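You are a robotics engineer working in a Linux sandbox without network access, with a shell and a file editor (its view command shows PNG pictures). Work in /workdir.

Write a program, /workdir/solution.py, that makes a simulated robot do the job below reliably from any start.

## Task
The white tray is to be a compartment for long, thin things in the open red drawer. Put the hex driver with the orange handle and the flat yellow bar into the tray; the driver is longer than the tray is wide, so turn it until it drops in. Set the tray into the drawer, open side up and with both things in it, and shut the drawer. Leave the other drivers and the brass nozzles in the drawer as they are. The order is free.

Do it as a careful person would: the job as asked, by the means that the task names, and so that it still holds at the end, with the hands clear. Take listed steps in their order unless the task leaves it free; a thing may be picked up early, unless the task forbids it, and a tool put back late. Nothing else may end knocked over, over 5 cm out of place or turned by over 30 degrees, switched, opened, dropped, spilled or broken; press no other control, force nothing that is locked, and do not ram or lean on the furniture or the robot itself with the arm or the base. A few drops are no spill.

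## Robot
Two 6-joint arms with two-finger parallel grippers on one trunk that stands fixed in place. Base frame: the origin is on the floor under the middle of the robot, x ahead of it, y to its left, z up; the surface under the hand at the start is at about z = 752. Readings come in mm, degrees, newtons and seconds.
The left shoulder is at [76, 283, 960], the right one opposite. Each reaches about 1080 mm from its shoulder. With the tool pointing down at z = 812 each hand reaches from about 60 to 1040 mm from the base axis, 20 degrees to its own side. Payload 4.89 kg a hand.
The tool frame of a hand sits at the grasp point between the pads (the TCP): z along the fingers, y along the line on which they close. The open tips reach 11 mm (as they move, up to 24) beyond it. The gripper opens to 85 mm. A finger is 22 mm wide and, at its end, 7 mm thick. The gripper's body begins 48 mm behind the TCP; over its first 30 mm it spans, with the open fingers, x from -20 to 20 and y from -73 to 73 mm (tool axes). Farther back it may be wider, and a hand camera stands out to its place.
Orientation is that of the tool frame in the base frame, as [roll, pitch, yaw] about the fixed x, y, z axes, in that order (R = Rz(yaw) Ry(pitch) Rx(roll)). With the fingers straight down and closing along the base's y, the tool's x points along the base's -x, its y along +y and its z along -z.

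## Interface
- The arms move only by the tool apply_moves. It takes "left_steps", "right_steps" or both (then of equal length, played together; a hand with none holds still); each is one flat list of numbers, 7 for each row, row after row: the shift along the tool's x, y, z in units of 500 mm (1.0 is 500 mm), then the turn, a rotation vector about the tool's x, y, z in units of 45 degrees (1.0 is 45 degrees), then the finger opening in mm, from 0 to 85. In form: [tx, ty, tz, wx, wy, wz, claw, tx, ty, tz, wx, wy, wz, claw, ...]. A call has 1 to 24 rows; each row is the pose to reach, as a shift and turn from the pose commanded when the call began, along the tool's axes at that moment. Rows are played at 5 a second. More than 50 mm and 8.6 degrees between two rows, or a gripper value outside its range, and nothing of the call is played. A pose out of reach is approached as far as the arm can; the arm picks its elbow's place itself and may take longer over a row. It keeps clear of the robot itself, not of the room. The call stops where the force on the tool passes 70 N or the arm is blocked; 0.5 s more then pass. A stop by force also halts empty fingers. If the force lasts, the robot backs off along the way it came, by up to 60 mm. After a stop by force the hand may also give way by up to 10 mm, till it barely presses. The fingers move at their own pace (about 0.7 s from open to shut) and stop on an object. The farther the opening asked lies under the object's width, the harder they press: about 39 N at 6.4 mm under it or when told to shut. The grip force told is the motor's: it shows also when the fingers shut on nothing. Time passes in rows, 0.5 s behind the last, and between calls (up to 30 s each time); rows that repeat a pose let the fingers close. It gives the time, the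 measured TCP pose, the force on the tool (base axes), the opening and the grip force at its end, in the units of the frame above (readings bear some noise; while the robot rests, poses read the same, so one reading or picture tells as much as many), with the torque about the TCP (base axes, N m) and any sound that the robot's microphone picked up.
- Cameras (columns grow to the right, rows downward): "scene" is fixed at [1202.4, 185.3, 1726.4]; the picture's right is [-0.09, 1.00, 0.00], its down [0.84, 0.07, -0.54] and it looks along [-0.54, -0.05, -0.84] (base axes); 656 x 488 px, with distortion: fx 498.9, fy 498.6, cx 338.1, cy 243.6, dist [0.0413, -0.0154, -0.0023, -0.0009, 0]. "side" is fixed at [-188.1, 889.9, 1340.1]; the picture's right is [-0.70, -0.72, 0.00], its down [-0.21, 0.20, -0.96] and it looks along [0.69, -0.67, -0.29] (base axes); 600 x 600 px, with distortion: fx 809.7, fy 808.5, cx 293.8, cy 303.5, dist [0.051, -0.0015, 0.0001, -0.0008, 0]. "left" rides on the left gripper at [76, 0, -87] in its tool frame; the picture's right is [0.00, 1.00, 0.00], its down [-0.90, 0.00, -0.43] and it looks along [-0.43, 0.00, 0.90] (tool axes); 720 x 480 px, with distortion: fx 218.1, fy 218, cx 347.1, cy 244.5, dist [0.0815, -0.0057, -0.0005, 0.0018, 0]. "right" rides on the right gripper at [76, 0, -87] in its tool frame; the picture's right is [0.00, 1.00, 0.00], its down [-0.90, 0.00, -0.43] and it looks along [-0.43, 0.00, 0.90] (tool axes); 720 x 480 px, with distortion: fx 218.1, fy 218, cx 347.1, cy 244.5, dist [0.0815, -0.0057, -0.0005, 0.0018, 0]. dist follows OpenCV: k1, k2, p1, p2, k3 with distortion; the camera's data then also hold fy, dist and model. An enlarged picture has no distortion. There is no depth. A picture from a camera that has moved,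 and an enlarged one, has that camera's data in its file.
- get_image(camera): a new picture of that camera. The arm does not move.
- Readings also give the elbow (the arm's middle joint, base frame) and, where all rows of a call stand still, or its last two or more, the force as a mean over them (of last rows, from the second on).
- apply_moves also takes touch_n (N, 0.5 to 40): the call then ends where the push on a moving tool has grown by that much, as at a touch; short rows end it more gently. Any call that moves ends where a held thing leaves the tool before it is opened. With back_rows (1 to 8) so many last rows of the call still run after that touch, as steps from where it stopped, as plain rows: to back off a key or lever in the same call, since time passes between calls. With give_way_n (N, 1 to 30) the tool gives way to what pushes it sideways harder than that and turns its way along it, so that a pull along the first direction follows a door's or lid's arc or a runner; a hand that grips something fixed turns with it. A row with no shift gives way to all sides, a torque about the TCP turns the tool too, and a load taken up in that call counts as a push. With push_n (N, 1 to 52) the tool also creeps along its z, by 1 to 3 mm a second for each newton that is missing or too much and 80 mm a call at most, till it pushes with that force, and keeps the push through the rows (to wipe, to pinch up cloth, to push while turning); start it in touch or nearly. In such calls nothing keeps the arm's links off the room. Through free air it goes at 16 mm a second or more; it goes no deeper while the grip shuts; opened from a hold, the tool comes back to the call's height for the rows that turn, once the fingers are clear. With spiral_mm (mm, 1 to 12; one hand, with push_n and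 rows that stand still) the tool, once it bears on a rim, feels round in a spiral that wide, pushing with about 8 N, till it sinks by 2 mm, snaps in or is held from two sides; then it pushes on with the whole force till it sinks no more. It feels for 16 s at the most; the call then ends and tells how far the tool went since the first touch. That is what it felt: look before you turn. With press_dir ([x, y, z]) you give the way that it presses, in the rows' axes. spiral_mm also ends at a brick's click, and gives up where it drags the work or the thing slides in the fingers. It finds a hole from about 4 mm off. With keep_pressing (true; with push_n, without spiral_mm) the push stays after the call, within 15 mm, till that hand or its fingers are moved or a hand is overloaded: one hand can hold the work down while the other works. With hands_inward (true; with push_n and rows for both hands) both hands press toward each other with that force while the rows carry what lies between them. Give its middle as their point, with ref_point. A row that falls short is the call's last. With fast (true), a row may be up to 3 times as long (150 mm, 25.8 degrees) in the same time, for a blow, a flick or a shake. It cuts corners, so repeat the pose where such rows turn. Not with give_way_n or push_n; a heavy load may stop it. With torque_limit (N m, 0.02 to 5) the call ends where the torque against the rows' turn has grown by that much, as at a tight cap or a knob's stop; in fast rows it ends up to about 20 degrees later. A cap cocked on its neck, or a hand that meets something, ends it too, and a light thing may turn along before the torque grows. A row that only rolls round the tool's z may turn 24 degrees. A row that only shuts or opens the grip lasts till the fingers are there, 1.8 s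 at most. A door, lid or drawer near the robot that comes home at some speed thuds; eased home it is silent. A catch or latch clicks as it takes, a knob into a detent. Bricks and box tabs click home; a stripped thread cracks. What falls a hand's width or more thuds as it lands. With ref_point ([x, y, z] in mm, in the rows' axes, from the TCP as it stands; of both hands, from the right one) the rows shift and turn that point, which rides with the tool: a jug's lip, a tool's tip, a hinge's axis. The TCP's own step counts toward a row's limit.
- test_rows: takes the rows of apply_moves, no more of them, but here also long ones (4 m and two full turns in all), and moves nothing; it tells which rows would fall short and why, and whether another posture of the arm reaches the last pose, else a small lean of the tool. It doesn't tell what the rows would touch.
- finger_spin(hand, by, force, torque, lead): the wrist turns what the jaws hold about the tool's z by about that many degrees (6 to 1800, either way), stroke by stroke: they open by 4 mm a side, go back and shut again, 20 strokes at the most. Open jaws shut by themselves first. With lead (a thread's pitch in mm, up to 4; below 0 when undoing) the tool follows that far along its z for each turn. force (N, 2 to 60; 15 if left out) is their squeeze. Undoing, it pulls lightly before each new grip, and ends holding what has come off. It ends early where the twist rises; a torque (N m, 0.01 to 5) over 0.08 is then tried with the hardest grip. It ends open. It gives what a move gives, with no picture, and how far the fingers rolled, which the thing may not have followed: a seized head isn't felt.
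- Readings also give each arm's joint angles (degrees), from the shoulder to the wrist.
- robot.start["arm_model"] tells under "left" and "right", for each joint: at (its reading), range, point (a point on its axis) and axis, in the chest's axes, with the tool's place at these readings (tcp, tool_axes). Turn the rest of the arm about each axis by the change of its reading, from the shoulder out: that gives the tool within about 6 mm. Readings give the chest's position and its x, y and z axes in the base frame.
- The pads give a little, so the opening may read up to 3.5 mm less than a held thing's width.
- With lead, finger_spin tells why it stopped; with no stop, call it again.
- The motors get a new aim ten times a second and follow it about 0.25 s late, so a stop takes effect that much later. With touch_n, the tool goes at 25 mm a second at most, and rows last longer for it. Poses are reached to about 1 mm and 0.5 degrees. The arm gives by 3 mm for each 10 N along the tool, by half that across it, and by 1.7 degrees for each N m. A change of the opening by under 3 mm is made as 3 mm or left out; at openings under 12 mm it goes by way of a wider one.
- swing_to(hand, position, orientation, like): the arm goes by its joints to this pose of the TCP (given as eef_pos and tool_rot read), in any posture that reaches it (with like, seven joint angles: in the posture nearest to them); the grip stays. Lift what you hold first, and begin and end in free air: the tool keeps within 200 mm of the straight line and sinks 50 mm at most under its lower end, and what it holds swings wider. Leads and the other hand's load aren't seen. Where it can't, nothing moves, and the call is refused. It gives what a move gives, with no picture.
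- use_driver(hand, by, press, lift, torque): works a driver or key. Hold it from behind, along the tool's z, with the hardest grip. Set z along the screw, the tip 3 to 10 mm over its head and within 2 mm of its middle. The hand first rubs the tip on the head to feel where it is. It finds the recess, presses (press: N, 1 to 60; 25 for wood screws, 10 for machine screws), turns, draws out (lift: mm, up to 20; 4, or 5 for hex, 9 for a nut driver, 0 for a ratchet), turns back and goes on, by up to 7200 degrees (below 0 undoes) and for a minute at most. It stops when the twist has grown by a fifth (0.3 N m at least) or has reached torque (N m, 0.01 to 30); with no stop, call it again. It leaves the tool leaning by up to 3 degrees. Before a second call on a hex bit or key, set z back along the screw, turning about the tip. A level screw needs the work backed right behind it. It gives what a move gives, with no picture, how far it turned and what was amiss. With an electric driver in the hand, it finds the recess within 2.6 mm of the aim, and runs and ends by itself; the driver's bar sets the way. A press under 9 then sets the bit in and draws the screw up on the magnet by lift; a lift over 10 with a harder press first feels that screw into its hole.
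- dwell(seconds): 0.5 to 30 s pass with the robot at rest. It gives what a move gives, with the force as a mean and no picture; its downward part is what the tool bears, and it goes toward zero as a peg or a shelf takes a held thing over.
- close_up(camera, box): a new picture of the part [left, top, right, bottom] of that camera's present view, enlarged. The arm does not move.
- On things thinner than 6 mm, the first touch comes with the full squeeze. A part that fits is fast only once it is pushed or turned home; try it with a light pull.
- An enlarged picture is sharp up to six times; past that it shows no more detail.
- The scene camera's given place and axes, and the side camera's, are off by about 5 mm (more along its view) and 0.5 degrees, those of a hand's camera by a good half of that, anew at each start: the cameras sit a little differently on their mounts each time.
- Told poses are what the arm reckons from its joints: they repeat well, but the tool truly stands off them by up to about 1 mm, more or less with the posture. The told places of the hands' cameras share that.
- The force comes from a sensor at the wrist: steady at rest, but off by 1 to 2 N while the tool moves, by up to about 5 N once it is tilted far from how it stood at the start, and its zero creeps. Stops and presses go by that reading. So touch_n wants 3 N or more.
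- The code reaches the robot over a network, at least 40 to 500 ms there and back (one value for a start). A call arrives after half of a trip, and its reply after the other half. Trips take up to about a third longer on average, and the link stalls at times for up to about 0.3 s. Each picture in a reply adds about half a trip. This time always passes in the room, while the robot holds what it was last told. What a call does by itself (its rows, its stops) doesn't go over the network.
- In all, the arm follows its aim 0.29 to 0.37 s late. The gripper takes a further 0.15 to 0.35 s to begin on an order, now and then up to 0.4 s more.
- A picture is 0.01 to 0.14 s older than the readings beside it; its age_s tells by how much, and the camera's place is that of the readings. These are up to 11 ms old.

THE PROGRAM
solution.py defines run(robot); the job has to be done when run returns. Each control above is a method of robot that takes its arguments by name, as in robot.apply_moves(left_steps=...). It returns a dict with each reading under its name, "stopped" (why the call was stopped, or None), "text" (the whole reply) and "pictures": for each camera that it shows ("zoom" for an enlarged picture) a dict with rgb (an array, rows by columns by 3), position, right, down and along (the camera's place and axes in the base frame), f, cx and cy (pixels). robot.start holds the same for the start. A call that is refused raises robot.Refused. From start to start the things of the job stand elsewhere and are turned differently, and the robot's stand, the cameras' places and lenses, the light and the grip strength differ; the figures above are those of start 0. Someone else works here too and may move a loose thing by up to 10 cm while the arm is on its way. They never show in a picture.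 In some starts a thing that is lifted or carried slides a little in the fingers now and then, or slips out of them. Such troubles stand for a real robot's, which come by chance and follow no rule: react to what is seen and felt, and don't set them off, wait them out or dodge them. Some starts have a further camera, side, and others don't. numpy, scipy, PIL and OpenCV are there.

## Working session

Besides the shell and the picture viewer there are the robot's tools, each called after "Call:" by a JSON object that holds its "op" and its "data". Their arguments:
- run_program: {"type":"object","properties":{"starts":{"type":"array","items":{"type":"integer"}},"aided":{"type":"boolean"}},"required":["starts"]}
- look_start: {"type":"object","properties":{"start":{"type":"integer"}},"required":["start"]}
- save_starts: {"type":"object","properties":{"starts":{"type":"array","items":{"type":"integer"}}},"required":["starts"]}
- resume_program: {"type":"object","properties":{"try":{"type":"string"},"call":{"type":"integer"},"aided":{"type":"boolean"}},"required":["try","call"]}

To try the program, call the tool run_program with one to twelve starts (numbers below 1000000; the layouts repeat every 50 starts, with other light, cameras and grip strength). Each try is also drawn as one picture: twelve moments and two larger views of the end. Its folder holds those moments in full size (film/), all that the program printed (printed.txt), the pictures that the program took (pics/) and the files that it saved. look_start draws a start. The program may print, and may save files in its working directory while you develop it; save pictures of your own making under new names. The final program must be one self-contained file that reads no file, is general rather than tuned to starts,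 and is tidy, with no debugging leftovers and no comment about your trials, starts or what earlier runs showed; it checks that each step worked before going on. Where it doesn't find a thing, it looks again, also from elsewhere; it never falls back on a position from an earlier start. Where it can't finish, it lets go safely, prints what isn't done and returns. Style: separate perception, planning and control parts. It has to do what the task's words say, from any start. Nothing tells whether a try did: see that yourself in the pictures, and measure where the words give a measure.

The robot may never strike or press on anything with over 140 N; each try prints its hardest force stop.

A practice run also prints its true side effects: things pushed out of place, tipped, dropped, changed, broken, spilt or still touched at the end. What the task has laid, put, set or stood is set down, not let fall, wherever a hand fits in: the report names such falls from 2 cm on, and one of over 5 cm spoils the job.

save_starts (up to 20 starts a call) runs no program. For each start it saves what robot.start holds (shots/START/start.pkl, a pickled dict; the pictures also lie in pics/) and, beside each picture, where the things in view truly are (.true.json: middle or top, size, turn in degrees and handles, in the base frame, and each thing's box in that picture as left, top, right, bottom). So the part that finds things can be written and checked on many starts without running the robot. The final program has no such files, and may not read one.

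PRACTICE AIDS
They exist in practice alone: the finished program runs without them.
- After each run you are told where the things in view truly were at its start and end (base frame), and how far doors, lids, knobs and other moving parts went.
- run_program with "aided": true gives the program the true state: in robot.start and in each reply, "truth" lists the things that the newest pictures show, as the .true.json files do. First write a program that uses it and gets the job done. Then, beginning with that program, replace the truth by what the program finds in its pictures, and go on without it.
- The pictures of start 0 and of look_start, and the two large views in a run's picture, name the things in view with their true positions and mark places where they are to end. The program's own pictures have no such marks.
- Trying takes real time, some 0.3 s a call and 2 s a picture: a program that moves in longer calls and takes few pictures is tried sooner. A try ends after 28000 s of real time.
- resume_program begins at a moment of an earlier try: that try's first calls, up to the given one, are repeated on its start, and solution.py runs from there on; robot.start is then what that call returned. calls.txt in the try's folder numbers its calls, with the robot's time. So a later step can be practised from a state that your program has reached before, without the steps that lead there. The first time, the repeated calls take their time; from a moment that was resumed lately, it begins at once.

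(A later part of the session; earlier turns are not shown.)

```bash
cd /workdir; cat src/10_see.py
```

```text
# ======================================================================================
# Perception: pictures
# ======================================================================================

CLOSE_RANGE = 300.0   # from nearer than this, one picture tells a thing's height and tilt


def ramp(values, low, high):
    return np.clip((values - low) / (high - low), 0, 1)


def colour_maps(rgb):
    """For each colour, how much of it every pixel shows, from 0 to 1."""
    rgb = cv2.GaussianBlur(np.float32(rgb), (0, 0), 0.7)
    hue = cv2.cvtColor(rgb, cv2.COLOR_RGB2HSV)[..., 0]
    high, low = rgb.max(2), rgb.min(2)
    red, green, blue = np.moveaxis(rgb / (high[..., None] + 12), -1, 0)
    vivid, warmth = (high - low) / (high + 12), red - blue

    def hues(first, last):
        return ramp(np.abs(wrap(hue - (first + last) / 2)), (last - first) / 2 + 2, (last - first) / 2 - 2)

    yellow = ramp(np.minimum(red, green) - blue - np.abs(red - green), 0.19, 0.40)
    woody = hues(16, 70) * ramp(vivid, 0.6, 0.5) * ramp(high, 70, 100) * ramp(yellow, 0.6, 0.3)
    samples = warmth[(woody > 0.5) & (warmth > 0.11)]
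    wood_warmth = np.median(samples) if samples.size > 0.03 * warmth.size else 0.25
    warm = ramp(warmth, 0.15 * wood_warmth, 0.8 * wood_warmth)
    return {"orange": hues(17, 46) * ramp(vivid, 0.40, 0.68),
            "yellow": yellow,
            "red": hues(-20, 18) * ramp(vivid, 0.40, 0.70),
            "vivid": ramp(vivid, 0.25, 0.50) * ramp(high, 25, 45),
            "wood": woody * warm,
            "grey": (1 - warm) * ramp(vivid, 0.35, 0.2) * ramp(high, 60, 90),
            "white": low / 255,
            "dark": 1 - high / 255}


class Camera:
    """Where a picture was taken from, and its lens."""

    def __init__(self, picture):
        self.pose = frame(*picture["position"])
        axes = np.transpose([picture["right"], picture["down"], picture["along"]])
        self.pose[:3, :3] = Rotation.from_matrix(axes).as_matrix()
        self.focal = np.array([picture["f"], picture.get("fy", picture["f"])])
        self.centre = np.array([picture["cx"], picture["cy"]])
        self.distortion = picture.get("dist", (0.0,) * 5)
        self.size = np.array(picture["rgb"].shape[1::-1])

    @property
    def position(self):
        return self.pose[:3, 3]

    def project(self, points):
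        """Pixels; those of points far off to the side or behind lie well outside the picture."""
        x, y, depth = np.moveaxis((points - self.position) @ self.pose[:3, :3], -1, 0)
        depth = np.maximum(depth, np.hypot(x, y) / 2.4 + 1e-6)
        x, y = x / depth, y / depth
        (k1, k2, p1, p2, k3), square = self.distortion, x * x + y * y
        gain = 1 + square * (k1 + square * (k2 + square * k3))
        return self.centre + self.focal * np.stack([x * gain + 2 * p1 * x * y + p2 * (square + 2 * x * x),
                                                    y * gain + 2 * p2 * x * y + p1 * (square + 2 * y * y)], -1)

    def grain(self, points):
        """The mm that a pixel spans at each point."""
        return np.abs((points - self.position) @ self.pose[:3, 2]) / self.focal[0]

    def box_around(self, points):
        """The part of the picture, of the picture's own shape, that holds the points."""
        pixels = np.clip(self.project(points), 0, self.size)
        half = self.size / 2 * np.clip(np.max(np.ptp(pixels, axis=0) / self.size), 0.2, 1.0)
        middle = np.clip((pixels.min(0) + pixels.max(0)) / 2, half, self.size - half)
        return [int(value) for value in (*(middle - half), *(middle + half))]


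class View(Camera):
    """A picture with its camera, and the spheres of the robot that may stand in its way."""

    def __init__(self, picture):
        super().__init__(picture)
        self.maps = colour_maps(picture["rgb"])
        self.spheres = ()

    def sample(self, colour, pixels):
        values = cv2.remap(self.maps[colour], np.float32(pixels).reshape(-1, *pixels.shape[-2:]), None,
                           cv2.INTER_LINEAR, borderMode=cv2.BORDER_REPLICATE)
        return values.reshape(pixels.shape[:-1])

    def shown(self, colour, points):
        return self.sample(colour, self.project(points))

    def sees(self, points, boxes=()):
        """Whether points are in the picture, and not behind the robot or one of the boxes."""
        pixels = self.project(points)
        seen = np.all((pixels > 2) & (pixels < self.size - 3), -1)
        rays = np.float32(points[seen] - self.position)
        lengths = np.linalg.norm(rays, axis=1)
        free = np.ones(len(rays), bool)
        for centre, radius in self.spheres:
            centre = np.float32(centre - self.position)
            if centre @ centre > (radius + 12) ** 2:
                along = rays @ centre / lengths
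                nearest = np.clip(along, 0, lengths)
                free &= centre @ centre - nearest * (2 * along - nearest) > (radius + 1.5) ** 2
        for pose, box in boxes:
            origin = transform(inverse(pose), [self.position])[0]
            local = rays @ np.float32(pose[:3, :3]) + 1e-6
            first, second = (np.float32(np.subtract(box[side::2], origin)) / local for side in (0, 1))
            enter, leave = np.minimum(first, second).max(1), np.maximum(first, second).min(1)
            free &= np.maximum(enter, 0) >= np.minimum(leave, 1 - 3 / lengths)
        seen[seen] = free
        return seen


def screens(world, without=(), margin=0.0):
    """The boxes that may hide something from a camera."""
    boxes = [(world.bench, grown(box, 4)) for box in PRINTER] + [(world.bench, (*BENCH_SLAB[:5], BENCH_TOP - 12))]
    boxes += [(world.drawer, box) for box in (DRAWER_FRONT, *DRAWER_BOX[:3])]
    boxes += [(pose, box) for kind, pose in world.things.items() if kind not in without
              for box in kind.parts if box != TRAY.parts[0]]
    return [(pose, grown(box, margin)) for pose, box in boxes]


# ======================================================================================
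# Perception: fitting edges
# ======================================================================================

@dataclass
class Edges:
    """Points on the edges of a convex part, in its frame.  They show as the end of a colour
    or, with `ridge`, as a bright line of that width."""
    points: np.ndarray
    tangents: np.ndarray
    faces: np.ndarray     # the normals of the two faces that meet there
    middles: np.ndarray   # a point inside the part
    colour: str
    ridge: float = 0.0
    swell: float = 1.0    # how far off the true edges the colour may end, all round

    @classmethod
    def of_hulls(cls, colour, *outlines, spacing=3.0):
        rows = []
        for outline in outlines:
            hull = ConvexHull(outline)
            for face, other in zip(np.repeat(range(len(hull.simplices)), 3), hull.neighbors.ravel()):
                normals = hull.equations[[face, other], :3]
                if face < other and normals[0] @ normals[1] < 0.999:
                    a, b = outline[np.intersect1d(hull.simplices[face], hull.simplices[other])]
                    length = np.linalg.norm(b - a)
                    shares = np.linspace(0, 1, int(np.clip(length / spacing, 5, 40)) + 2)[1:-1]
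                    rows += [(a + (b - a) * share, (b - a) / length, normals, outline.mean(0)) for share in shares]
        return cls(*(np.array(column) for column in zip(*rows)), colour)

    def part(self, keep):
        return replace(self, points=self.points[keep], tangents=self.tangents[keep], faces=self.faces[keep],
                       middles=self.middles[keep])


def rim_edges():
    """The tray's rim, which still shows where the ground is as grey as the tray."""
    edges = Edges.of_hulls("white", corners(grown(TRAY.extent, -TRAY.thickness / 2)) + [0, 0, TRAY.thickness / 2])
    return replace(edges.part(edges.points[:, 2] > TRAY.extent[5] - 0.1), ridge=TRAY.thickness, swell=0.01)


def handle_edges():
    """The driver's handle; the black cap covers its rear face."""
    edges = Edges.of_hulls(DRIVER.colour, DRIVER.outline)
    edges.faces[edges.faces[..., 0] < -0.99] = 0
    return edges


def front_edges():
    """The part of the drawer's front that stands above its box; outside, the red goes on."""
    edges = Edges.of_hulls(FRONT.colour, FRONT.outline)
    return edges.part(np.any(edges.points[:, ::2] > FRONT.outline.min(0)[::2] + [15, 0.1], 1))


def bar_top_edges():
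    """The bar's top alone, for where its sides lie in deep shade."""
    return Edges.of_hulls(BAR.colour, np.maximum(BAR.outline, (-np.inf, -np.inf, BAR.extent[5] - 2)))


EDGES = {TRAY: [Edges.of_hulls(TRAY.colour, TRAY.outline), rim_edges()], DRIVER: [handle_edges()],
         BAR: [Edges.of_hulls(BAR.colour, BAR.outline), bar_top_edges()], FRONT: [front_edges()]}


@dataclass
class Sighting:
    pose: np.ndarray
    score: float = 0.0       # the share of the edges in sight that lie where they should
    share: float = 0.0       # the share of its outline that is in sight
    spread: float = np.inf   # how unsure its place is


def outline_in_sight(view, edges, pose, boxes):
    """The edges that bound the thing in this view and are not hidden, and their share."""
    points = transform(pose, edges.points)
    facing = np.einsum("nfi,ni->nf", edges.faces @ pose[:3, :3].T, view.position - points) > 0
    bounding = (facing[:, 0] != facing[:, 1]) | bool(edges.ridge)
    seen = bounding & view.sees(points, boxes)
    return edges.part(seen), seen.sum() / max(bounding.sum(), 1)


def find_edges(view, edges, pose, reach, swell=0.0):
    """For each edge point: the normal in the picture, how many pixels along it the edge
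    was found (NaN if not), and the mm that a pixel spans there."""
    points = transform(pose, edges.points)
    pixels, grain = view.project(points), view.grain(points)
    along = view.project(points + edges.tangents @ pose[:3, :3].T) - pixels
    normals = along[:, ::-1] * [1, -1] / (np.linalg.norm(along, axis=1, keepdims=True) + 1e-9)
    inward = view.project(points + 0.1 * (transform(pose, edges.middles) - points)) - pixels
    normals *= -np.sign(np.sum(normals * inward, 1))[:, None]
    pixels += normals * (swell / grain)[:, None]
    shares = np.linspace(-1, 1, 41)
    span = np.maximum(reach / grain, 3.0)[:, None]

    def profile(lead):
        return view.sample(edges.colour, pixels[:, None] + (shares * span + lead)[..., None] * normals[:, None])

    if edges.ridge:
        half = (edges.ridge / 2 / grain)[:, None]
        middle = (profile(-half / 2) + profile(half / 2)) / 2
        response = 4 * np.sqrt(np.maximum(middle - profile(-half - 2), 0) * np.maximum(middle - profile(half + 2), 0))
    else:
        step = np.maximum(span / 16, 1.3)
        response = profile(-step) - profile(step)
    best = np.argmax(response * np.exp(-0.7 * shares ** 2), 1)
    peak = response[np.arange(len(best)), best]
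    weights = np.maximum(response - 0.6 * peak[:, None], 0) * (np.abs(np.arange(len(shares)) - best[:, None]) <= 7)
    offsets = span[:, 0] * (weights @ shares) / (weights.sum(1) + 1e-9)
    return normals, np.where(peak > 0.16, offsets, np.nan), grain


def nudged(pose, change):
    """The pose after a shift (mm) and a turn (degrees) in its own frame."""
    step = frame(*change[:3])
    step[:3, :3] = Rotation.from_rotvec(change[3:], degrees=True).as_matrix()
    return pose @ step


def fit_edges(view, edges, guess, leeway, boxes=(), farthest=12.0):
    """Move a pose until its edges lie on those of the picture.  `leeway` tells how far
    it may be expected to shift and turn along each of its own axes."""
    free = np.flatnonzero(leeway)
    axes, values = np.eye(6)[free], np.zeros(len(free) + 1)   # the last is the swell
    stiffness = np.diag(np.append(np.take(leeway, free), edges.swell) ** -2.0)
    for reach in (farthest, *np.geomspace(farthest, 2.5, 6), 2.5):
        change = values[:-1] @ axes
        pose = nudged(guess, change)
        outline, share = outline_in_sight(view, edges, pose, boxes)
        if len(outline.points) < 12:
            return Sighting(guess)
        normals, offsets, grain = find_edges(view, outline, pose, reach, values[-1])
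        found = np.isfinite(offsets)
        if found.sum() < 10:
            return Sighting(guess)
        points, normals, offsets, grain = (column[found] for column in (outline.points, normals, offsets, grain))
        pixels = view.project(transform(pose, points))
        shifted = [view.project(transform(nudged(guess, change + 0.1 * axis), points)) for axis in axes]
        slopes = np.column_stack([*np.sum((shifted - pixels) * normals, 2) / 0.1, 1 / grain])
        noise, step = np.hypot(1.0, 0.7 / grain), np.zeros(len(values))
        for tolerance in np.geomspace(reach, max(reach / 5, 0.6), 5):
            misses = (offsets - slopes @ step) / np.hypot(0.8, tolerance / grain)
            weighted = slopes.T / (noise * (1 + misses ** 2)) ** 2
            information = weighted @ slopes + stiffness
            step = np.linalg.solve(information, weighted @ offsets - stiffness @ values)
        values += step
    level = np.flatnonzero(free < 2)
    spread = np.linalg.eigvalsh(information[np.ix_(level, level)]).min() ** -0.5
    score = np.sum(np.abs(misses) < 1.5) / len(found) * (abs(values[-1]) < 1.5 + np.median(grain))
    return Sighting(nudged(guess, values[:-1] @ axes), score, share, spread)


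def track(view, choices, guess, boxes, leeway=(15, 15, 0, 0, 0, 10), farthest=12.0):
    """The fit of one of the sets of edges near a pose, the first unless another is clearly
    better; None if the thing is not clearly there."""
    best = None
    for edges in choices:
        seen = fit_edges(view, edges, guess, leeway, boxes, farthest)
        if seen.spread < 2 and seen.score > (0.6 if best is None else best.score + 0.08):
            best = seen
    return best


def camera_shift(view, tool, opening):
    """How far a hand's camera truly sits from its told place, in the tool's frame, judged
    by where it sees the open fingers; None if they do not show clearly."""
    half, tip = opening / 2, float(tip_reach(opening))
    pads = [corners((-FINGER_HALF_WIDTH, FINGER_HALF_WIDTH, side * half, side * (half + FINGER_TIP), tip - 28, tip))
            for side in (-1, 1)]
    edges = Edges.of_hulls("dark", *pads, spacing=1.5)
    edges = replace(edges.part((np.abs(edges.points[:, 1]) < half + 0.1) | (edges.points[:, 2] > tip - 0.1)), swell=0.01)
    fits = [fit_edges(view, edges, tool @ frame(x), (9, 9, 9, 0, 0, 0)) for x in (0, -6, 6)]
    seen = max(fits, key=lambda seen: seen.score)
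    return -(inverse(tool) @ seen.pose)[:3, 3] if seen.score > 0.8 else None


def driver_way(view, pose, boxes):
    """Above 0 if the driver's black cap and its shaft show at the ends where the pose has
    them, and below 0 if they show the other way round."""
    cap = np.stack(grid((-72, -75, -78), (-5, 0, 5), (9, 16)), 1)
    shaft = np.stack(grid(np.arange(24, 71, 5), np.arange(-9, 10), (9.5,)), 1).reshape(10, -1, 3)
    evidence = []
    for way in (pose, pose @ OTHER_WAY):
        points = transform(way, cap)
        dark = np.quantile(view.shown("dark", points), 0.8) if view.sees(points, boxes).mean() > 0.7 else 0.4
        points = transform(way, shaft)
        rows = view.sees(points, boxes).all(1)
        across = np.median((2 * view.shown("dark", points) + view.shown("grey", points))[rows], 0) if rows.sum() > 2 else None
        evidence.append(dark + (0.15 if across is None else min(across[4:-4].max() - across[[0, -1]].max(), 0.4)))
    return evidence[0] - evidence[1]


def settle(view, world, kind, guess, known_way=True):
    """Fit a thing that lies about near a pose.  It is taken to lie flat unless it clearly does not."""
    boxes = screens(world, without=(kind,))
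    floor = BENCH_TOP if guess[2, 3] > BENCH_TOP - 30 else DRAWER_FLOOR
    near = np.linalg.norm(guess[:3, 3] - view.position) < CLOSE_RANGE
    loose = np.multiply((15, 15, 6, 4 * (kind is TRAY), 6, 10), (1, 1, near, near, near, 1))
    seen = track(view, EDGES[kind], guess, boxes, loose)
    if seen and kind is DRIVER and driver_way(view, seen.pose, boxes) < (-0.25 if known_way else 0):
        seen = track(view, EDGES[kind], seen.pose @ OTHER_WAY, boxes, loose)
    if not seen:
        return None
    in_tray = kind is not TRAY and world.over_tray(seen.pose)
    floor += TRAY_FLOOR * in_tray
    askew = tilt_of(seen.pose) > 2.8 and seen.pose[2, 3] > floor + 2 or seen.pose[2, 3] > floor + 7
    askew &= kind is TRAY or world.crosses_something(kind, seen.pose)
    if askew and in_tray and world.wall_gap(kind, seen.pose) < 1.5:
        return seen
    flat = track(view, EDGES[kind], levelled(seen.pose, floor), boxes, farthest=8.0)
    if flat and (flat.score > seen.score - 0.12 or not askew):
        return flat
    return seen if askew else replace(seen, pose=levelled(seen.pose, floor))


def see_in_hand(view, kind, guess):
    """The pose of a thing that hangs from the fingers; None if it is not clearly there.
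    It can slide and turn between the pads, but hardly in any other way."""
    fits = [track(view, EDGES[kind], guess @ frame(x), (), (12, 1.5, 4, 0, 6, 1.5)) for x in (0, -16, 16)]
    seen = max(filter(None, fits), key=lambda seen: seen.score * seen.share, default=None)
    return None if seen is None else seen.pose


# ======================================================================================
# Perception: searching
# ======================================================================================

class Patch:
    """A level grid of points, on which a picture is laid out as if seen from above."""

    def __init__(self, pose, area, z, cell=2.5):
        self.pose, self.cell = pose @ frame(area[0], area[2], z), cell
        x, y = np.meshgrid(np.arange(0, area[1] - area[0], cell), np.arange(0, area[3] - area[2], cell))
        self.points = transform(self.pose, np.stack([x, y, 0 * x], -1))

    def in_sight(self, view, boxes):
        coarse = view.sees(self.points[::2, ::2], boxes)
        return coarse.repeat(2, 0).repeat(2, 1)[:self.points.shape[0], :self.points.shape[1]]

    def place(self, column, row, yaw):
        return self.pose @ frame(column * self.cell, row * self.cell, 0, yaw)

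    def blobs(self, mask, narrowest, floor):
        """The pose, half length and half width of each blob in a mask, without thin lines."""
        mask = cv2.morphologyEx(np.uint8(mask), cv2.MORPH_OPEN, np.ones((round(narrowest / self.cell),) * 2, np.uint8))
        for contour in cv2.findContours(mask, cv2.RETR_EXTERNAL, cv2.CHAIN_APPROX_SIMPLE)[0]:
            middle, sides, yaw = cv2.minAreaRect(contour)
            pose = levelled(self.place(*middle, yaw + 90 * (sides[0] < sides[1])), floor)
            yield pose, (max(sides) + 1) * self.cell / 2, (min(sides) + 1) * self.cell / 2


def stencil(half_size, yaw, cell, ridge):
    """Weights that answer with 1 to a turned rectangle of +1 among -1, or to its border."""
    count = int((np.hypot(*half_size) + 20) / cell)
    x, y = np.meshgrid(*[np.arange(-count, count + 1) * cell] * 2)
    depth = (half_size - np.abs(transform(turn("z", -yaw), np.stack([x, y, 0 * x], -1))[..., :2])).min(-1)
    weights = (1 - (depth / 4) ** 2) * np.exp(-depth ** 2 / 32) if ridge else depth * np.exp(-depth ** 2 / 110)
    return np.float32(weights / np.where(weights > 0, 2 * weights[weights > 0].sum(), -2 * weights[weights < 0].sum()))


def rough_poses(patch, evidence, kind, yaws, ridge=False):
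    """The few places on the patch where the evidence looks most like the thing's outline."""
    low, high = kind.outline.min(0)[:2], kind.outline.max(0)[:2]
    stencils = [stencil((high - low - ridge * kind.thickness) / 2, yaw, patch.cell, ridge) for yaw in yaws]
    answers = np.array([cv2.filter2D(np.float32(evidence), -1, weights, borderType=cv2.BORDER_CONSTANT)
                        for weights in stencils])
    best, poses = answers.max(0), []
    while len(poses) < 3 and best.max() > (0.08 if ridge else 0.2):
        row, column = np.unravel_index(np.argmax(best), best.shape)
        poses.append(patch.place(column, row, yaws[np.argmax(answers[:, row, column])]) @ frame(*-(low + high) / 2))
        cv2.circle(best, (int(column), int(row)), int(25 / patch.cell), 0.0, -1)
    return poses


def search(view, world, kind):
    """Find a thing anywhere on the bench or in the drawer; None if the view does not show it."""
    sightings = []
    for pose, area, floor in ((world.bench, WORK_AREA, BENCH_TOP), (world.drawer, DRAWER_INSIDE, DRAWER_FLOOR)):
        ridge = kind is TRAY and floor == DRAWER_FLOOR
        patch = Patch(pose, grown(area, 20), floor + kind.extent[5] * (1.0 if ridge else 0.55), 1.5 if ridge else 2.5)
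        shown = view.shown("white" if ridge else kind.colour, patch.points)
        if ridge:
            shown = ramp(cv2.morphologyEx(shown, cv2.MORPH_TOPHAT, np.ones((5, 5), np.uint8)), 0.02, 0.12)
        evidence = (2 * shown - 1) * patch.in_sight(view, screens(world, without=(kind,)))
        for guess in rough_poses(patch, evidence, kind, np.arange(0, 180, 3 if ridge else 6), ridge):
            if floor == DRAWER_FLOOR or (inverse(world.bench) @ guess)[0, 3] > -15:
                sightings.append(settle(view, world, kind, levelled(guess, floor), known_way=False))
    return max((seen for seen in sightings if seen and min(seen.score, seen.share) > 0.7),
               key=lambda seen: seen.score * seen.share, default=None)


def find_drawer(views):
    """The pose of the open drawer, from its red front; None if no view shows it."""
    patch = Patch(frame(), (130, 640, -600, 600), DRAWER_FRONT[5], 4.0)
    evidence = np.mean([(2 * view.shown("red", patch.points) - 1) * patch.in_sight(view, ()) for view in views], 0)
    for guess in rough_poses(patch, evidence, FRONT, np.arange(-12, 13, 3)):
        fits = [track(view, EDGES[FRONT], levelled(guess, 0), (), farthest=28.0) for view in views]
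        fits = [(seen.pose, np.hypot(seen.spread, (distance(view.pose, seen.pose @ frame(z=DRAWER_FRONT[5])) / 300) ** 2))
                for seen, view in zip(fits, views) if seen]
        if fits:
            return frame(*np.average([(*pose[:2, 3], 0, yaw_of(pose)) for pose, _ in fits], 0,
                                     [doubt ** -2 for _, doubt in fits]))
    return None


def find_bench(views, drawer):
    """The bench's pose, from where its wood begins above the drawer; None if no view shows it."""
    x, y = np.meshgrid(np.arange(30.0, 440), np.arange(-200, 201, 20))
    total = np.zeros(x.shape[1])
    for view in views:
        behind = transform(inverse(drawer), [view.position])[0, 0] > x
        points = transform(drawer, np.stack([x, y, np.where(behind, BENCH_TOP, BENCH_SLAB[4])], -1))
        step = cv2.filter2D(view.shown("wood", points), -1, np.float32([np.sign(np.arange(-12, 13)) / 12]))
        answer = np.mean(step * view.sees(points), 0)
        total += answer / view.grain(points).mean() * (answer.max() > 0.3)
    return drawer @ frame(x[0, np.argmax(total)]) if total.max() > 0 else None


def apart_from_things(patch, world):
    """Where on the patch none of the job's things lies."""
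    apart = np.ones(patch.points.shape[:2], bool)
    for kind, pose in world.things.items():
        apart &= ~inside(transform(inverse(pose), patch.points), grown(kind.extent, 14))
    return apart


def bare_bench(view, patch):
    """Where on the patch the view shows wood, or glare that fades into wood."""
    wood, white = view.shown("wood", patch.points) > 0.25, view.shown("white", patch.points)
    smooth = cv2.morphologyEx(white, cv2.MORPH_GRADIENT, np.ones((3, 3), np.uint8)) < 0.06
    regions = cv2.connectedComponents(np.uint8(smooth), connectivity=4)[1]
    woody = np.bincount(regions.ravel(), wood.ravel()) > 0.15 * np.bincount(regions.ravel())
    return wood | (woody[regions] & smooth & (white > 0.6))


def find_clutter(views, world):
    """Boxes around whatever else lies on the bench: where no view shows it bare."""
    patch = Patch(world.bench, np.add(WORK_AREA, (12, 0, 0, 0)), BENCH_TOP + 6)
    boxes = screens(world, margin=4.0)
    seen = np.array([patch.in_sight(view, boxes) for view in views])
    bare = np.array([bare_bench(view, patch) for view in views])
    taken = seen.any(0) & ~(seen & bare).any(0) & apart_from_things(patch, world)
    return [(pose, (-length, length, -width, width, 0, CLUTTER_HEIGHT))
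            for pose, length, width in patch.blobs(taken, 14, BENCH_TOP)]


def find_contents(view, world):
    """Boxes around the other drivers and the nozzles in the drawer."""
    patch = Patch(world.drawer, DRAWER_INSIDE, DRAWER_FLOOR + 10, 1.5)
    boxes = screens(world, margin=5.0)
    taken = (view.shown("vivid", patch.points) > 0.5) & patch.in_sight(view, boxes) & apart_from_things(patch, world)
    contents = []
    for pose, length, width in patch.blobs(taken, 4.5, DRAWER_FLOOR):
        if length > 30:
            pose = pose @ frame(-DRIVER.outline[:, 0].mean())
            contents.append((pose if driver_way(view, pose, boxes) > 0 else pose @ OTHER_WAY, DRIVER.extent))
        else:
            contents.append((pose, (-length, length, -width, width, 0, 22)))
    return contents
```

```bash
cd /workdir; cat dev/spy.py; echo; echo ==== 25; cat runs/013_start25/log.txt | cut -c1-200 | head -90
```

```text
# ---- development only ----
import time as _time
import pickle as _pk
import builtins as _bi
np.set_printoptions(suppress=True, precision=1, linewidth=200)
_truth = {}
_logf = open('log.txt', 'w')
def _log(*a): _bi.print(*a, file=_logf, flush=True)
_printed = [0]
def print(*a):
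    _log(*a); _printed[0] += 1
    if _printed[0] < 6 or not a[0].startswith('Setback'): _bi.print(*a)
_names = {'sorting tray': TRAY, 'hex driver': DRIVER, 'test bar': BAR}
class _Spy:
    def __init__(s, robot): s._r = robot; s.n = 0; s.t = 0; s.keep(robot.start)
    def keep(s, r):
        s.t = r.get('time_s', s.t)
        t = r.get('truth'); t = t['things'] if isinstance(t, dict) else t
        if t and r.get('pictures'):
            _truth.clear()
            for x in t:
                if x['name'] in _names: _truth.setdefault(_names[x['name']], []).append(x)
    def __getattr__(s, a):
        f = getattr(s._r, a)
        if a in ('start', 'Refused'): return f
        def g(**k):
            r = f(**k); s.n += 1; s.keep(r)
            if a == 'apply_moves':
                h = 'left' if 'left_steps' in k else 'right'
                ex = [l for l in r['text'].split('\n') if not l.startswith(('left', 'right', 'chest', 'time'))]
                ex = [e.replace('the force on the tool changed by as much as was asked; the commanded pose now li', 'TOUCH|').split('|')[0] for e in ex]
                if ex or 'push_n' in k: _log(f'   #{s.n} t{s.t} {h}', r[h + '_eef_pos'], 'F', r[h + '_contact_force'], 'gap', r[h + '_finger_gap'], [e[:140] for e in ex])
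            return r
        return g
def _err(kind, pose):
    c = transform(pose, [(0, 0, kind.extent[5] / 2)])[0]
    o = f'{kind.name} {c} yaw {yaw_of(pose):.1f} tilt {tilt_of(pose):.1f}'
    if kind in _truth:
        x = min(_truth[kind], key=lambda x: np.linalg.norm(c - x['centre']))
        e = (c - x['centre']) @ pose[:3, :3]
        o += f"  ERR {e} yaw {wrap(yaw_of(pose) - x['yaw'], 360 if kind is DRIVER else 180):.1f} tt {x['tilt']}"
    return o
def _wrapf(name, after):
    f = globals()[name]
    def g(*a, **k):
        r = f(*a, **k); after(r, *a, **k); return r
    globals()[name] = g
_depth = [0]
_init = View.__init__
def _init2(s, picture): _init(s, picture); s.picture = picture
View.__init__ = _init2
_count = [0]
def _world(world):
    return None if world is None else dict(bench=world.bench, drawer=world.drawer, things={k.name: p for k, p in world.things.items()}, clutter=world.clutter, contents=world.contents)
def _dump(what, view, world, kind, guess, r):
    _count[0] += 1
    if _count[0] > 70: return
    pic = dict(view.picture); pic['rgb'] = cv2.imencode('.png', pic['rgb'])[1]
    _pk.dump(dict(what=what, pic=pic, pose=view.pose, spheres=view.spheres, world=_world(world), kind=kind.name, guess=guess, ok=r is not None,
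                  truth={k.name: v for k, v in _truth.items()}), open(f'd{_spy.n:03d}_{_count[0]:03d}_{what}_{kind.name}.pkl', 'wb'))
_wrapf('settle', lambda r, view, world, kind, guess, *a, **k: _depth[0] or _dump('settle', view, world, kind, guess, r))
_wrapf('see_in_hand', lambda r, view, kind, guess, *a: _dump('hand', view, None, kind, guess, r))
_search = search
def search(view, world, kind):
    _depth[0] += 1; r = _search(view, world, kind); _depth[0] -= 1; _dump('search', view, world, kind, None, r)
    _log(f'   #{_spy.n} search', kind.name + ' none' if r is None else _err(kind, r.pose) + f' sc {r.score:.2f} sh {r.share:.2f}'); return r
_wrapf('settle', lambda r, view, world, kind, *a, **k: _depth[0] or _log(f'   #{_spy.n} settle', kind.name + ' none' if r is None else _err(kind, r.pose) + f' sc {r.score:.2f} sh {r.share:.2f}'))
_wrapf('see_in_hand', lambda r, view, kind, guess, *a: _log(f'   #{_spy.n} in hand', kind.name + ' none' if r is None else _err(kind, r) + f' moved {(inverse(guess) @ r)[:3, 3]}'))
_wrapf('camera_shift', lambda r, *a: _log(f'   #{_spy.n} shift', r))
_wrapf('find_drawer', lambda r, *a: _log(f'   #{_spy.n} drawer', None if r is None else (r[:2, 3], round(float(yaw_of(r)), 2))))
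_wrapf('find_bench', lambda r, *a: _log(f'   #{_spy.n} bench', None if r is None else r[:2, 3]))
_wrapf('find_clutter', lambda r, v, w: _log('   clutter', [(*(inverse(w.bench) @ p)[:2, 3].astype(int).tolist(), int(b[1]), int(b[3])) for p, b in r]))
_wrapf('find_contents', lambda r, v, w: _log('   contents', [(*(inverse(w.drawer) @ p)[:2, 3].astype(int).tolist(), int(yaw_of(p)), int(b[1]), int(b[3])) for p, b in r]))
def _desc(m, world, arms):
    _pk.dump(_world(world), open(f'w{_spy.n:03d}.pkl', 'wb'))
    if not m: _log(f'MOVE #{_spy.n} none'); return
    g = m.grasp
    _log(f"MOVE #{_spy.n} t{_spy.t} {g.hand} {g.kind.name} -> {m.goal} tilt {np.degrees(np.arccos(-g.tool[2, 2])):.0f} skew {angle_between(g.tool, g.held):.0f} cant {np.degrees(np.arcsin(g.tool[2, 1])):.0f} at {(g.tool @ frame(z=24))[:2, 3].round(0)} open {g.opening:.0f} bal {int(g.balanced)} cost {g.cost:.0f}")
_wrapf('plan_move', _desc)
_lower = Job.lower
def _lower2(s, hand, kind, goal, *a, **k):
    r = _lower(s, hand, kind, goal, *a, **k); _log(f'   #{_spy.n} lower', r, (s.body.pose(hand) - goal)[:3, 3]); return r
Job.lower = _lower2
_draw = Job.draw_out
def _draw2(s, move):
    _log('   draw from', s.world.things[move.grasp.kind][:3, 3], 'to', move.spots[0][0][:3, 3], 'contact', move.grasp.pick_pose(s.world)[:3, 3]); return _draw(s, move)
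Job.draw_out = _draw2
_run = run
def run(robot):
    global _spy
    _spy = _Spy(robot); t = _time.process_time(); _run(_spy); print(f'calls {_spy.n} time {_spy.t} cpu {round(_time.process_time() - t)}')

==== 25
   #0 shift [-1.6  1.6 -0.1]
   #0 shift None
   #0 drawer (array([426. ,  13.4]), -0.19)
   #0 bench [730.   12.4]
   #3 shift [-5.4  1.7 -0.4]
   #3 drawer (array([428.4,  18.2]), -0.12)
   #3 drawer (array([427. ,  15.3]), -0.16)
   #3 bench [728.   14.5]
   contents [(80, 123, -78, 77, 10), (271, 118, -76, 77, 10), (172, -24, 89, 4, 4), (173, -78, 89, 5, 5), (173, -116, 89, 6, 5), (172, -170, 89, 6, 5), (172, -205, 89, 6, 6)]
   #5 shift [-6.1  2.1 -1. ]
   #5 search tray none
   #5 search driver [815.1  -8.2 910. ] yaw -76.2 tilt 0.0  ERR [-4.2 -1.   0. ] yaw -0.2 tt 0 sc 0.90 sh 1.00
   #6 settle driver [814.5  -9.1 910. ] yaw -76.2 tilt 0.0  ERR [-3.4 -1.7  0. ] yaw -0.2 tt 0 sc 0.93 sh 1.00
   #6 search bar none
   #10 shift [-0.8  2.  -0. ]
   #10 search tray [961.1  12.6 911. ] yaw 61.7 tilt 0.0  ERR [-1.2  1.5  0. ] yaw -0.3 tt 0 sc 1.00 sh 0.80
   #11 settle tray [961.2  12.2 911. ] yaw 61.6 tilt 0.0  ERR [-1.5  1.2  0. ] yaw -0.4 tt 0 sc 1.00 sh 0.83
   #11 search driver [815.6 -11.2 910. ] yaw -76.1 tilt 0.0  ERR [-1.1 -1.2  0. ] yaw -0.1 tt 0 sc 0.95 sh 1.00
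   #12 settle driver [815.5 -12.5 910. ] yaw -76.1 tilt 0.0  ERR [ 0.1 -1.6  0. ] yaw -0.1 tt 0 sc 0.93 sh 1.00
   #12 search bar [ 769.3 -324.3  905. ] yaw 163.7 tilt 0.0  ERR [3.7 0.3 0. ] yaw 0.7 tt 0 sc 1.00 sh 1.00
   #13 settle bar [ 770. -325.  905.] yaw 163.5 tilt 0.0  ERR [2.9 0.8 0. ] yaw 0.5 tt 0 sc 1.00 sh 1.00
   clutter [(432, 517, 28, 28), (418, 408, 7, 7), (312, 466, 70, 41), (377, 315, 21, 18), (305, 257, 20, 16), (335, -291, 7, 7)]
MOVE #13 t26.4 right tray -> bench tilt 24 skew 0 cant 0 at [ 4. 58.] open 21 bal 1 cost 15
   #16 settle tray [961.6  13.8 911. ] yaw 61.4 tilt 0.0  ERR [0.  1.7 0. ] yaw -0.6 tt 0 sc 1.00 sh 0.92
   #21 in hand tray [960.3  14.1 945.5] yaw 61.1 tilt 0.4  ERR [ 0.6  1.2 -1.5] yaw 0.1 tt 0 moved [ 0.   1.  -1.6]
   #22 in hand tray [960.3  14.  945.2] yaw 61.1 tilt 0.3  ERR [ 0.5  1.1 -0.8] yaw 0.1 tt 0 moved [-0.1  0.9 -1.9]
   #24 in hand tray [947.9   9.4 946.6] yaw 61.1 tilt 0.4  ERR [ 0.7  1.7 -1.4] yaw 0.1 tt 1 moved [0.2 0.2 0.6]
   #26 t57.3 right [895.0, 31.1, 931.4] F [-0.4, -0.5, 1.1] gap 2.7 ['stopped in row 3 (right hand): TOUCH']
   #26 lower True [ 0.3 -0.  -1. ]
Setback: the tray cannot be brought to its place.
   #30 shift None
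   #30 search tray [948.8   8.6 911. ] yaw 61.1 tilt 0.0  ERR [0.4 0.5 0. ] yaw 0.1 tt 0 sc 0.97 sh 1.00
   #31 settle tray [949.    8.1 911. ] yaw 61.2 tilt 0.0  ERR [0.1 0.1 0. ] yaw 0.2 tt 0 sc 0.99 sh 1.00
MOVE #31 t63.5 right tray -> bench tilt 24 skew 0 cant 0 at [ 4. 58.] open 21 bal 1 cost 12
   #33 settle tray [947.5   8.4 911. ] yaw 61.1 tilt 0.0  ERR [-0.3  1.5  0. ] yaw 0.1 tt 0 sc 0.98 sh 0.92
   #38 in hand tray [946.4   8.6 945.9] yaw 60.8 tilt 0.5  ERR [ 0.2  0.8 -1.1] yaw -0.2 tt 1 moved [-0.   0.8 -0.4]
   #40 in hand tray [887.5 158.9 947.1] yaw 61.2 tilt 0.4  ERR [ 0.   1.7 -0.9] yaw -0.8 tt 0 moved [-0.2 -0.  -0.4]
   #41 in hand tray [888.4 159.6 946.4] yaw 61.2 tilt 0.4  ERR [ 0.2  0.8 -1.6] yaw -0.8 tt 0 moved [ 0.8  0.3 -1.5]
   #43 in hand tray [848.7 183.5 946.5] yaw 61.2 tilt 0.1  ERR [ 0.2  0.5 -1.5] yaw -0.8 tt 0 moved [-0.7  0.4  0.4]
   #45 t88.4 right [795.0, 206.4, 930.5] F [-0.2, -0.6, 0.8] gap 2.7 ['stopped in row 3 (right hand): TOUCH']
   #45 lower True [ 0.4  0.3 -1.6]
Setback: the tray cannot be brought to its place.
   #49 shift [-1.5  1.4 -0.4]
   #49 search tray [849.8 183.1 911. ] yaw 61.3 tilt 0.0  ERR [-0.9 -0.3  0. ] yaw -0.7 tt 0 sc 0.89 sh 1.00
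   #50 settle tray [850.  183.6 911. ] yaw 61.3 tilt 0.0  ERR [-0.3 -0.2  0. ] yaw -0.7 tt 0 sc 1.00 sh 1.00
MOVE #50 t94.3 left driver -> tray tilt 0 skew 0 cant 0 at [-24.   0.] open 37 bal 1 cost 0
   #53 settle driver [818.1 -12.8 910. ] yaw -76.0 tilt 0.0  ERR [1.  0.9 0. ] yaw -0.0 tt 0 sc 0.98 sh 1.00
   #58 in hand driver [819.2 -11.9 945.1] yaw -75.7 tilt 1.2  ERR [ 0.2  1.2 -0.9] yaw 0.3 tt 0 moved [-0.7  0.9 -1.8]
   #60 in hand driver [865.  175.3 948.2] yaw -118.6 tilt 1.1  ERR [ 0.1  1.2 -0.8] yaw -0.6 tt 1 moved [ 0.7  0.3 -0. ]
   #60 settle tray [850.5 182.8 911. ] yaw 61.5 tilt 0.0  ERR [-0.9 -1.   0. ] yaw -0.5 tt 0 sc 1.00 sh 0.56
   #62 t121.2 left [875.3, 196.3, 929.8] F [-1.4, -0.2, 1.7] gap 19.1 ['stopped in row 3 (left hand): TOUCH']
   #62 lower True [-0.5 -0.  -0.8]
   #65 settle tray [849.5 181.7 911. ] yaw 61.4 tilt 0.0  ERR [-2.3 -0.6  0. ] yaw -0.6 tt 0 sc 0.98 sh 0.68
   #65 settle driver [864.7 175.1 913. ] yaw -118.7 tilt 0.0  ERR [0.4 1.  0. ] yaw -0.7 tt 0 sc 0.96 sh 1.00
MOVE #65 t124.3 right bar -> tray tilt 24 skew 0 cant 0 at [-4.  0.] open 34 bal 1 cost 12
   #68 settle bar [ 774.1 -325.3  905. ] yaw 163.1 tilt 0.0  ERR [-1.2 -0.   0. ] yaw 0.1 tt 0 sc 1.00 sh 1.00
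   #73 in hand bar [ 774.4 -326.1  939.3] yaw 162.8 tilt 0.3  ERR [-2.4 -0.6 -1.7] yaw -0.2 tt 0 moved [-0.3  0.2 -0.5]
   #75 in hand bar [825.8 194.2 944.2] yaw -118.8 tilt 0.2  ERR [-2.3 -0.3 -0.8] yaw -0.8 tt 0 moved [ 0.6 -0.1 -0. ]
   #75 settle tray [849.4 184.1 911. ] yaw 61.3 tilt 0.0  ERR [-0.2  0.6  0. ] yaw -0.7 tt 0 sc 0.98 sh 0.74
   #77 t150.7 right [824.4, 190.9, 930.4] F [-0.2, -0.9, 0.5] gap 16.0 ['stopped in row 3 (right hand): TOUCH']
   #77 lower True [-0.2 -0.3 -1.3]
   #80 settle tray [849.4 184.5 911. ] yaw 61.3 tilt 0.0  ERR [0.2 0.8 0. ] yaw -0.7 tt 0 sc 1.00 sh 0.79
   #80 settle bar [826.9 195.8 908. ] yaw -118.6 tilt 0.0  ERR [-1.5 -1.   0. ] yaw -0.6 tt 0 sc 1.00 sh 1.00
MOVE #80 t154.0 left tray -> drawer tilt 0 skew 0 cant 0 at [ 0. 58.] open 21 bal 1 cost 17
   #83 settle tray [849.7 184.5 911. ] yaw 61.5 tilt 0.0  ERR [0.4 0.5 0. ] yaw -0.5 tt 0 sc 1.00 sh 0.80
   #83 settle driver [864.9 178.1 913. ] yaw -118.6 tilt 0.0  ERR [-2.3 -0.2  0. ] yaw -0.6 tt 0 sc 0.97 sh 0.70
   #83 settle bar [827.5 195.3 908. ] yaw -118.6 tilt 0.0  ERR [-1.4 -0.2  0. ] yaw -0.6 tt 0 sc 1.00 sh 0.70
   #88 in hand tray [849.4 185.  945.9] yaw 61.6 tilt 0.5  ERR [ 1.1  0.2 -0.1] yaw -0.4 tt 1 moved [-0.1  0.4 -0.9]
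   #90 in hand tray [610.1 110.2 797.6] yaw 101.9 tilt 0.2  ERR [ 0.2 -0.1 -0.4] yaw -0.1 tt 1 moved [-0.1 -0.3 -0.5]
   #92 t182.5 left [551.5, 98.8, 780.8] F [-0.7, -0.3, 0.7] gap 2.7 ['stopped in row 3 (left hand): TOUCH']
   #92 lower True [-0.4  0.4 -1.3]
   #95 settle tray [608.9 110.5 763. ] yaw 101.7 tilt 0.0  ERR [0.5 0.  0. ] yaw -0.3 tt 0 sc 0.99 sh 0.78
   #95 settle driver [625.1 114.7 765. ] yaw -78.5 tilt 0.0  ERR [-1.9 -0.6  0. ] yaw -0.5 tt 0 sc 0.97 sh 0.75
   #95 settle bar [584.6 104.3 760. ] yaw -78.4 tilt 0.0  ERR [-1.1  0.9  0. ] yaw -0.4 tt 0 sc 1.00 sh 0.76
   #103 t217.8 left [708.6, 15.2, 864.5] F [-2.0, 0.4, 0.2] gap 0.0 ['stopped in row 3 (left hand): TOUCH']
Done: both things lie in the tray, the tray is in the drawer, and the drawer is shut.
calls 105 time 223.7 cpu 27
```

```bash
cd /workdir; echo ==== 23; cat runs/013_start23/log.txt | cut -c1-200 | head -70
```

```text
==== 23
   #0 shift [-5.2  3.8  8.1]
   #0 shift None
   #0 drawer (array([427.7, -78.1]), 0.06)
   #0 bench [726.7 -77.8]
   #3 shift [-5.1  3.7  8.2]
   #3 drawer (array([426.6, -79.8]), 0.17)
   #3 drawer (array([427.3, -78.8]), 0.1)
   #3 bench [726.3 -78.3]
   contents [(78, 116, -78, 77, 10), (269, 111, -76, 77, 10), (171, -31, 90, 5, 4), (172, -85, 90, 5, 5), (172, -122, 90, 5, 5), (169, -177, 90, 6, 6), (171, -213, 90, 6, 6)]
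   #6 shift [ 0.9 -0.8 -1.1]
   #6 search tray none
   #6 search driver [819.8 -28.9 910. ] yaw 3.4 tilt 0.0  ERR [-0.   2.1  0. ] yaw 0.4 tt 0 sc 0.99 sh 1.00
   #7 settle driver [819.2 -29.7 910. ] yaw 3.4 tilt 0.0  ERR [-0.7  1.4  0. ] yaw 0.4 tt 0 sc 0.87 sh 1.00
   #7 search bar [823.8 -98.6 905. ] yaw 165.6 tilt 0.0  ERR [-0.6 -0.6  0. ] yaw 0.6 tt 0 sc 0.97 sh 1.00
   #8 settle bar [823.  -98.2 905. ] yaw 165.4 tilt 0.0  ERR [ 0.2 -0.8  0. ] yaw 0.4 tt 0 sc 0.96 sh 1.00
   #11 shift [-4.9  3.3  8.1]
   #11 search tray none
   #11 search driver [819.1 -32.  910. ] yaw 3.6 tilt 0.0  ERR [-1. -1.  0.] yaw 0.6 tt 0 sc 1.00 sh 1.00
   #12 settle driver [819.1 -32.1 910. ] yaw 3.5 tilt 0.0  ERR [-0.9 -1.1  0. ] yaw 0.5 tt 0 sc 0.95 sh 1.00
   #12 search bar [822.4 -99.2 905. ] yaw 165.3 tilt 0.0  ERR [0.5 0.3 0. ] yaw 0.3 tt 0 sc 1.00 sh 1.00
   #13 settle bar [ 822.6 -100.1  905. ] yaw 165.3 tilt 0.0  ERR [0.1 1.1 0. ] yaw 0.3 tt 0 sc 1.00 sh 1.00
   #14 search tray [1006.2   52.9  911. ] yaw 106.1 tilt 0.0  ERR [-1.1  0.1  0. ] yaw 0.1 tt 0 sc 1.00 sh 1.00
   #17 shift [-4.7  3.9  8.1]
   #17 search tray [1007.4   53.5  911. ] yaw 106.0 tilt 0.0  ERR [-0.9 -1.2  0. ] yaw 0.0 tt 0 sc 1.00 sh 1.00
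   #18 settle tray [1007.6   53.5  911. ] yaw 106.0 tilt 0.0  ERR [-1.  -1.4  0. ] yaw 0.0 tt 0 sc 1.00 sh 1.00
   clutter [(398, 551, 27, 27), (278, 501, 70, 40), (387, 451, 28, 27), (342, 354, 18, 16), (270, 293, 20, 17), (414, 261, 21, 17)]
MOVE #18 t41.7 left tray -> bench tilt 35 skew 0 cant 0 at [-5. 58.] open 21 bal 0 cost 18
Setback: the right hand did not get through (out of reach).
MOVE #19 t50.6 left tray -> bench tilt 35 skew 0 cant 0 at [-5. 58.] open 21 bal 0 cost 18
   #21 settle tray [1005.1   56.   911. ] yaw 106.1 tilt 0.0  ERR [2.2 0.3 0. ] yaw 0.1 tt 0 sc 1.00 sh 0.78
   #28 t70.9 left [808.0, 108.9, 930.1] F [0.7, 0.8, 0.7] gap 2.9 ['stopped in row 2 (left hand): TOUCH']
   #28 lower True [ 0.7 -0.3 -0.5]
   #31 settle tray [865.5 116.7 911. ] yaw 106.2 tilt 0.0  ERR [2.1 0.9 0. ] yaw 0.2 tt 0 sc 1.00 sh 0.77
MOVE #31 t74.2 left driver -> tray tilt 0 skew 0 cant 0 at [-24.   0.] open 37 bal 1 cost 3
   #33 settle driver [820.1 -28.4 910. ] yaw 3.4 tilt 0.0  ERR [0.2 2.6 0. ] yaw 0.4 tt 0 sc 0.99 sh 1.00
   #38 in hand driver [820.4 -26.8 944. ] yaw 4.0 tilt 0.5  ERR [ 0.6  2.2 -2. ] yaw 0.0 tt 0 moved [ 0.2  1.3 -2.4]
   #40 in hand driver [881.6 122.  948.3] yaw -73.8 tilt 0.2  ERR [-1.7  1.1 -1.7] yaw 0.2 tt 0 moved [-0.8 -0.3 -0.2]
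   #40 settle tray [867.5 117.1 911. ] yaw 106.2 tilt 0.0  ERR [ 1.9 -1.   0. ] yaw 0.2 tt 0 sc 1.00 sh 0.62
   #42 t95.5 left [876.6, 144.3, 929.6] F [-0.5, -0.4, 1.6] gap 19.2 ['stopped in row 3 (left hand): TOUCH']
   #42 lower True [ 0.3  0.  -1.4]
   #45 settle tray [867.7 117.1 911. ] yaw 106.2 tilt 0.0  ERR [ 1.8 -1.2  0. ] yaw 0.2 tt 0 sc 1.00 sh 0.65
   #45 settle driver [883.7 122.5 913. ] yaw -74.0 tilt 0.0  ERR [-2.2  1.4  0. ] yaw 0.0 tt 0 sc 0.96 sh 1.00
MOVE #45 t98.8 left bar -> tray tilt 12 skew 0 cant 0 at [-2.  0.] open 34 bal 1 cost 7
   #47 settle bar [826.3 -97.2 905. ] yaw 165.3 tilt 0.0  ERR [-2.8 -2.6  0. ] yaw 0.3 tt 0 sc 0.92 sh 1.00
   #52 in hand bar [824.6 -95.1 940.7] yaw 165.1 tilt 0.9  ERR [-0.1 -2.  -0.3] yaw 0.1 tt 0 moved [ 2.5 -0.9 -0.6]
   #54 in hand bar [843.8 107.2 941.5] yaw 106.3 tilt 0.4  ERR [-2.2 -1.2 -1.5] yaw 0.3 tt 1 moved [-2.8  0.2 -1.7]
   #54 settle tray [867.3 117.2 911. ] yaw 106.0 tilt 0.0  ERR [ 2.  -0.8  0. ] yaw -0.0 tt 0 sc 1.00 sh 0.68
   #56 t117.7 left [841.5, 114.1, 932.1] F [-0.1, -0.4, 0.4] gap 16.1 ['stopped in row 3 (left hand): TOUCH']
   #56 lower True [ 0.1 -0.  -0.7]
   #59 settle tray [867.1 117.3 911. ] yaw 106.0 tilt 0.0  ERR [ 2.2 -0.7  0. ] yaw -0.0 tt 0 sc 1.00 sh 0.74
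   #59 settle bar [842.9 111.7 908. ] yaw 105.9 tilt 0.0  ERR [-0.5 -0.8  0. ] yaw -0.1 tt 0 sc 0.92 sh 1.00
MOVE #59 t121.2 left tray -> drawer tilt 0 skew 0 cant 0 at [ 0. 58.] open 21 bal 1 cost 17
   #62 settle tray [866.2 116.1 911. ] yaw 106.1 tilt 0.0  ERR [1.2 0.5 0. ] yaw 0.1 tt 0 sc 1.00 sh 0.80
   #62 settle driver [882.4 122.2 913. ] yaw -73.8 tilt 0.0  ERR [-2.3  0.1  0. ] yaw 0.2 tt 0 sc 0.97 sh 0.77
   #62 settle bar [841.6 113.6 908. ] yaw 105.9 tilt 0.0  ERR [ 1.7 -0.1  0. ] yaw -0.1 tt 0 sc 1.00 sh 0.72
   #67 in hand tray [866.1 116.9 946.2] yaw 106.4 tilt 0.1  ERR [ 2.1  0.3 -0.8] yaw 0.4 tt 0 moved [ 0.8  0.6 -1.1]
   #69 in hand tray [605.   24.6 797.5] yaw 102.0 tilt 0.5  ERR [ 1.6 -0.4 -0.5] yaw 0.0 tt 0 moved [-0.  -0.1 -0.6]
   #71 t147.3 left [547.4, 11.7, 781.0] F [-0.2, -0.2, 1.1] gap 2.9 ['stopped in row 3 (left hand): TOUCH']
   #71 lower True [-0.1 -0.3 -1.4]
   #74 settle tray [603.8  24.1 763. ] yaw 101.9 tilt 0.0  ERR [ 1.1 -0.   0. ] yaw -0.1 tt 0 sc 1.00 sh 0.79
   #74 settle driver [619.9  28.6 765. ] yaw -78.0 tilt 0.0  ERR [-1.8 -0.7  0. ] yaw 0.0 tt 0 sc 0.97 sh 0.85
   #74 settle bar [578.5  23.  760. ] yaw 101.7 tilt 0.0  ERR [2.1 0.1 0. ] yaw -0.3 tt 0 sc 1.00 sh 0.79
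   #82 t182.8 left [709.5, -78.3, 864.7] F [-0.7, 0.6, -0.8] gap 0.0 ['stopped in row 6 (left hand): TOUCH']
Done: both things lie in the tray, the tray is in the drawer, and the drawer is shut.
calls 84 time 189.0 cpu 24
```

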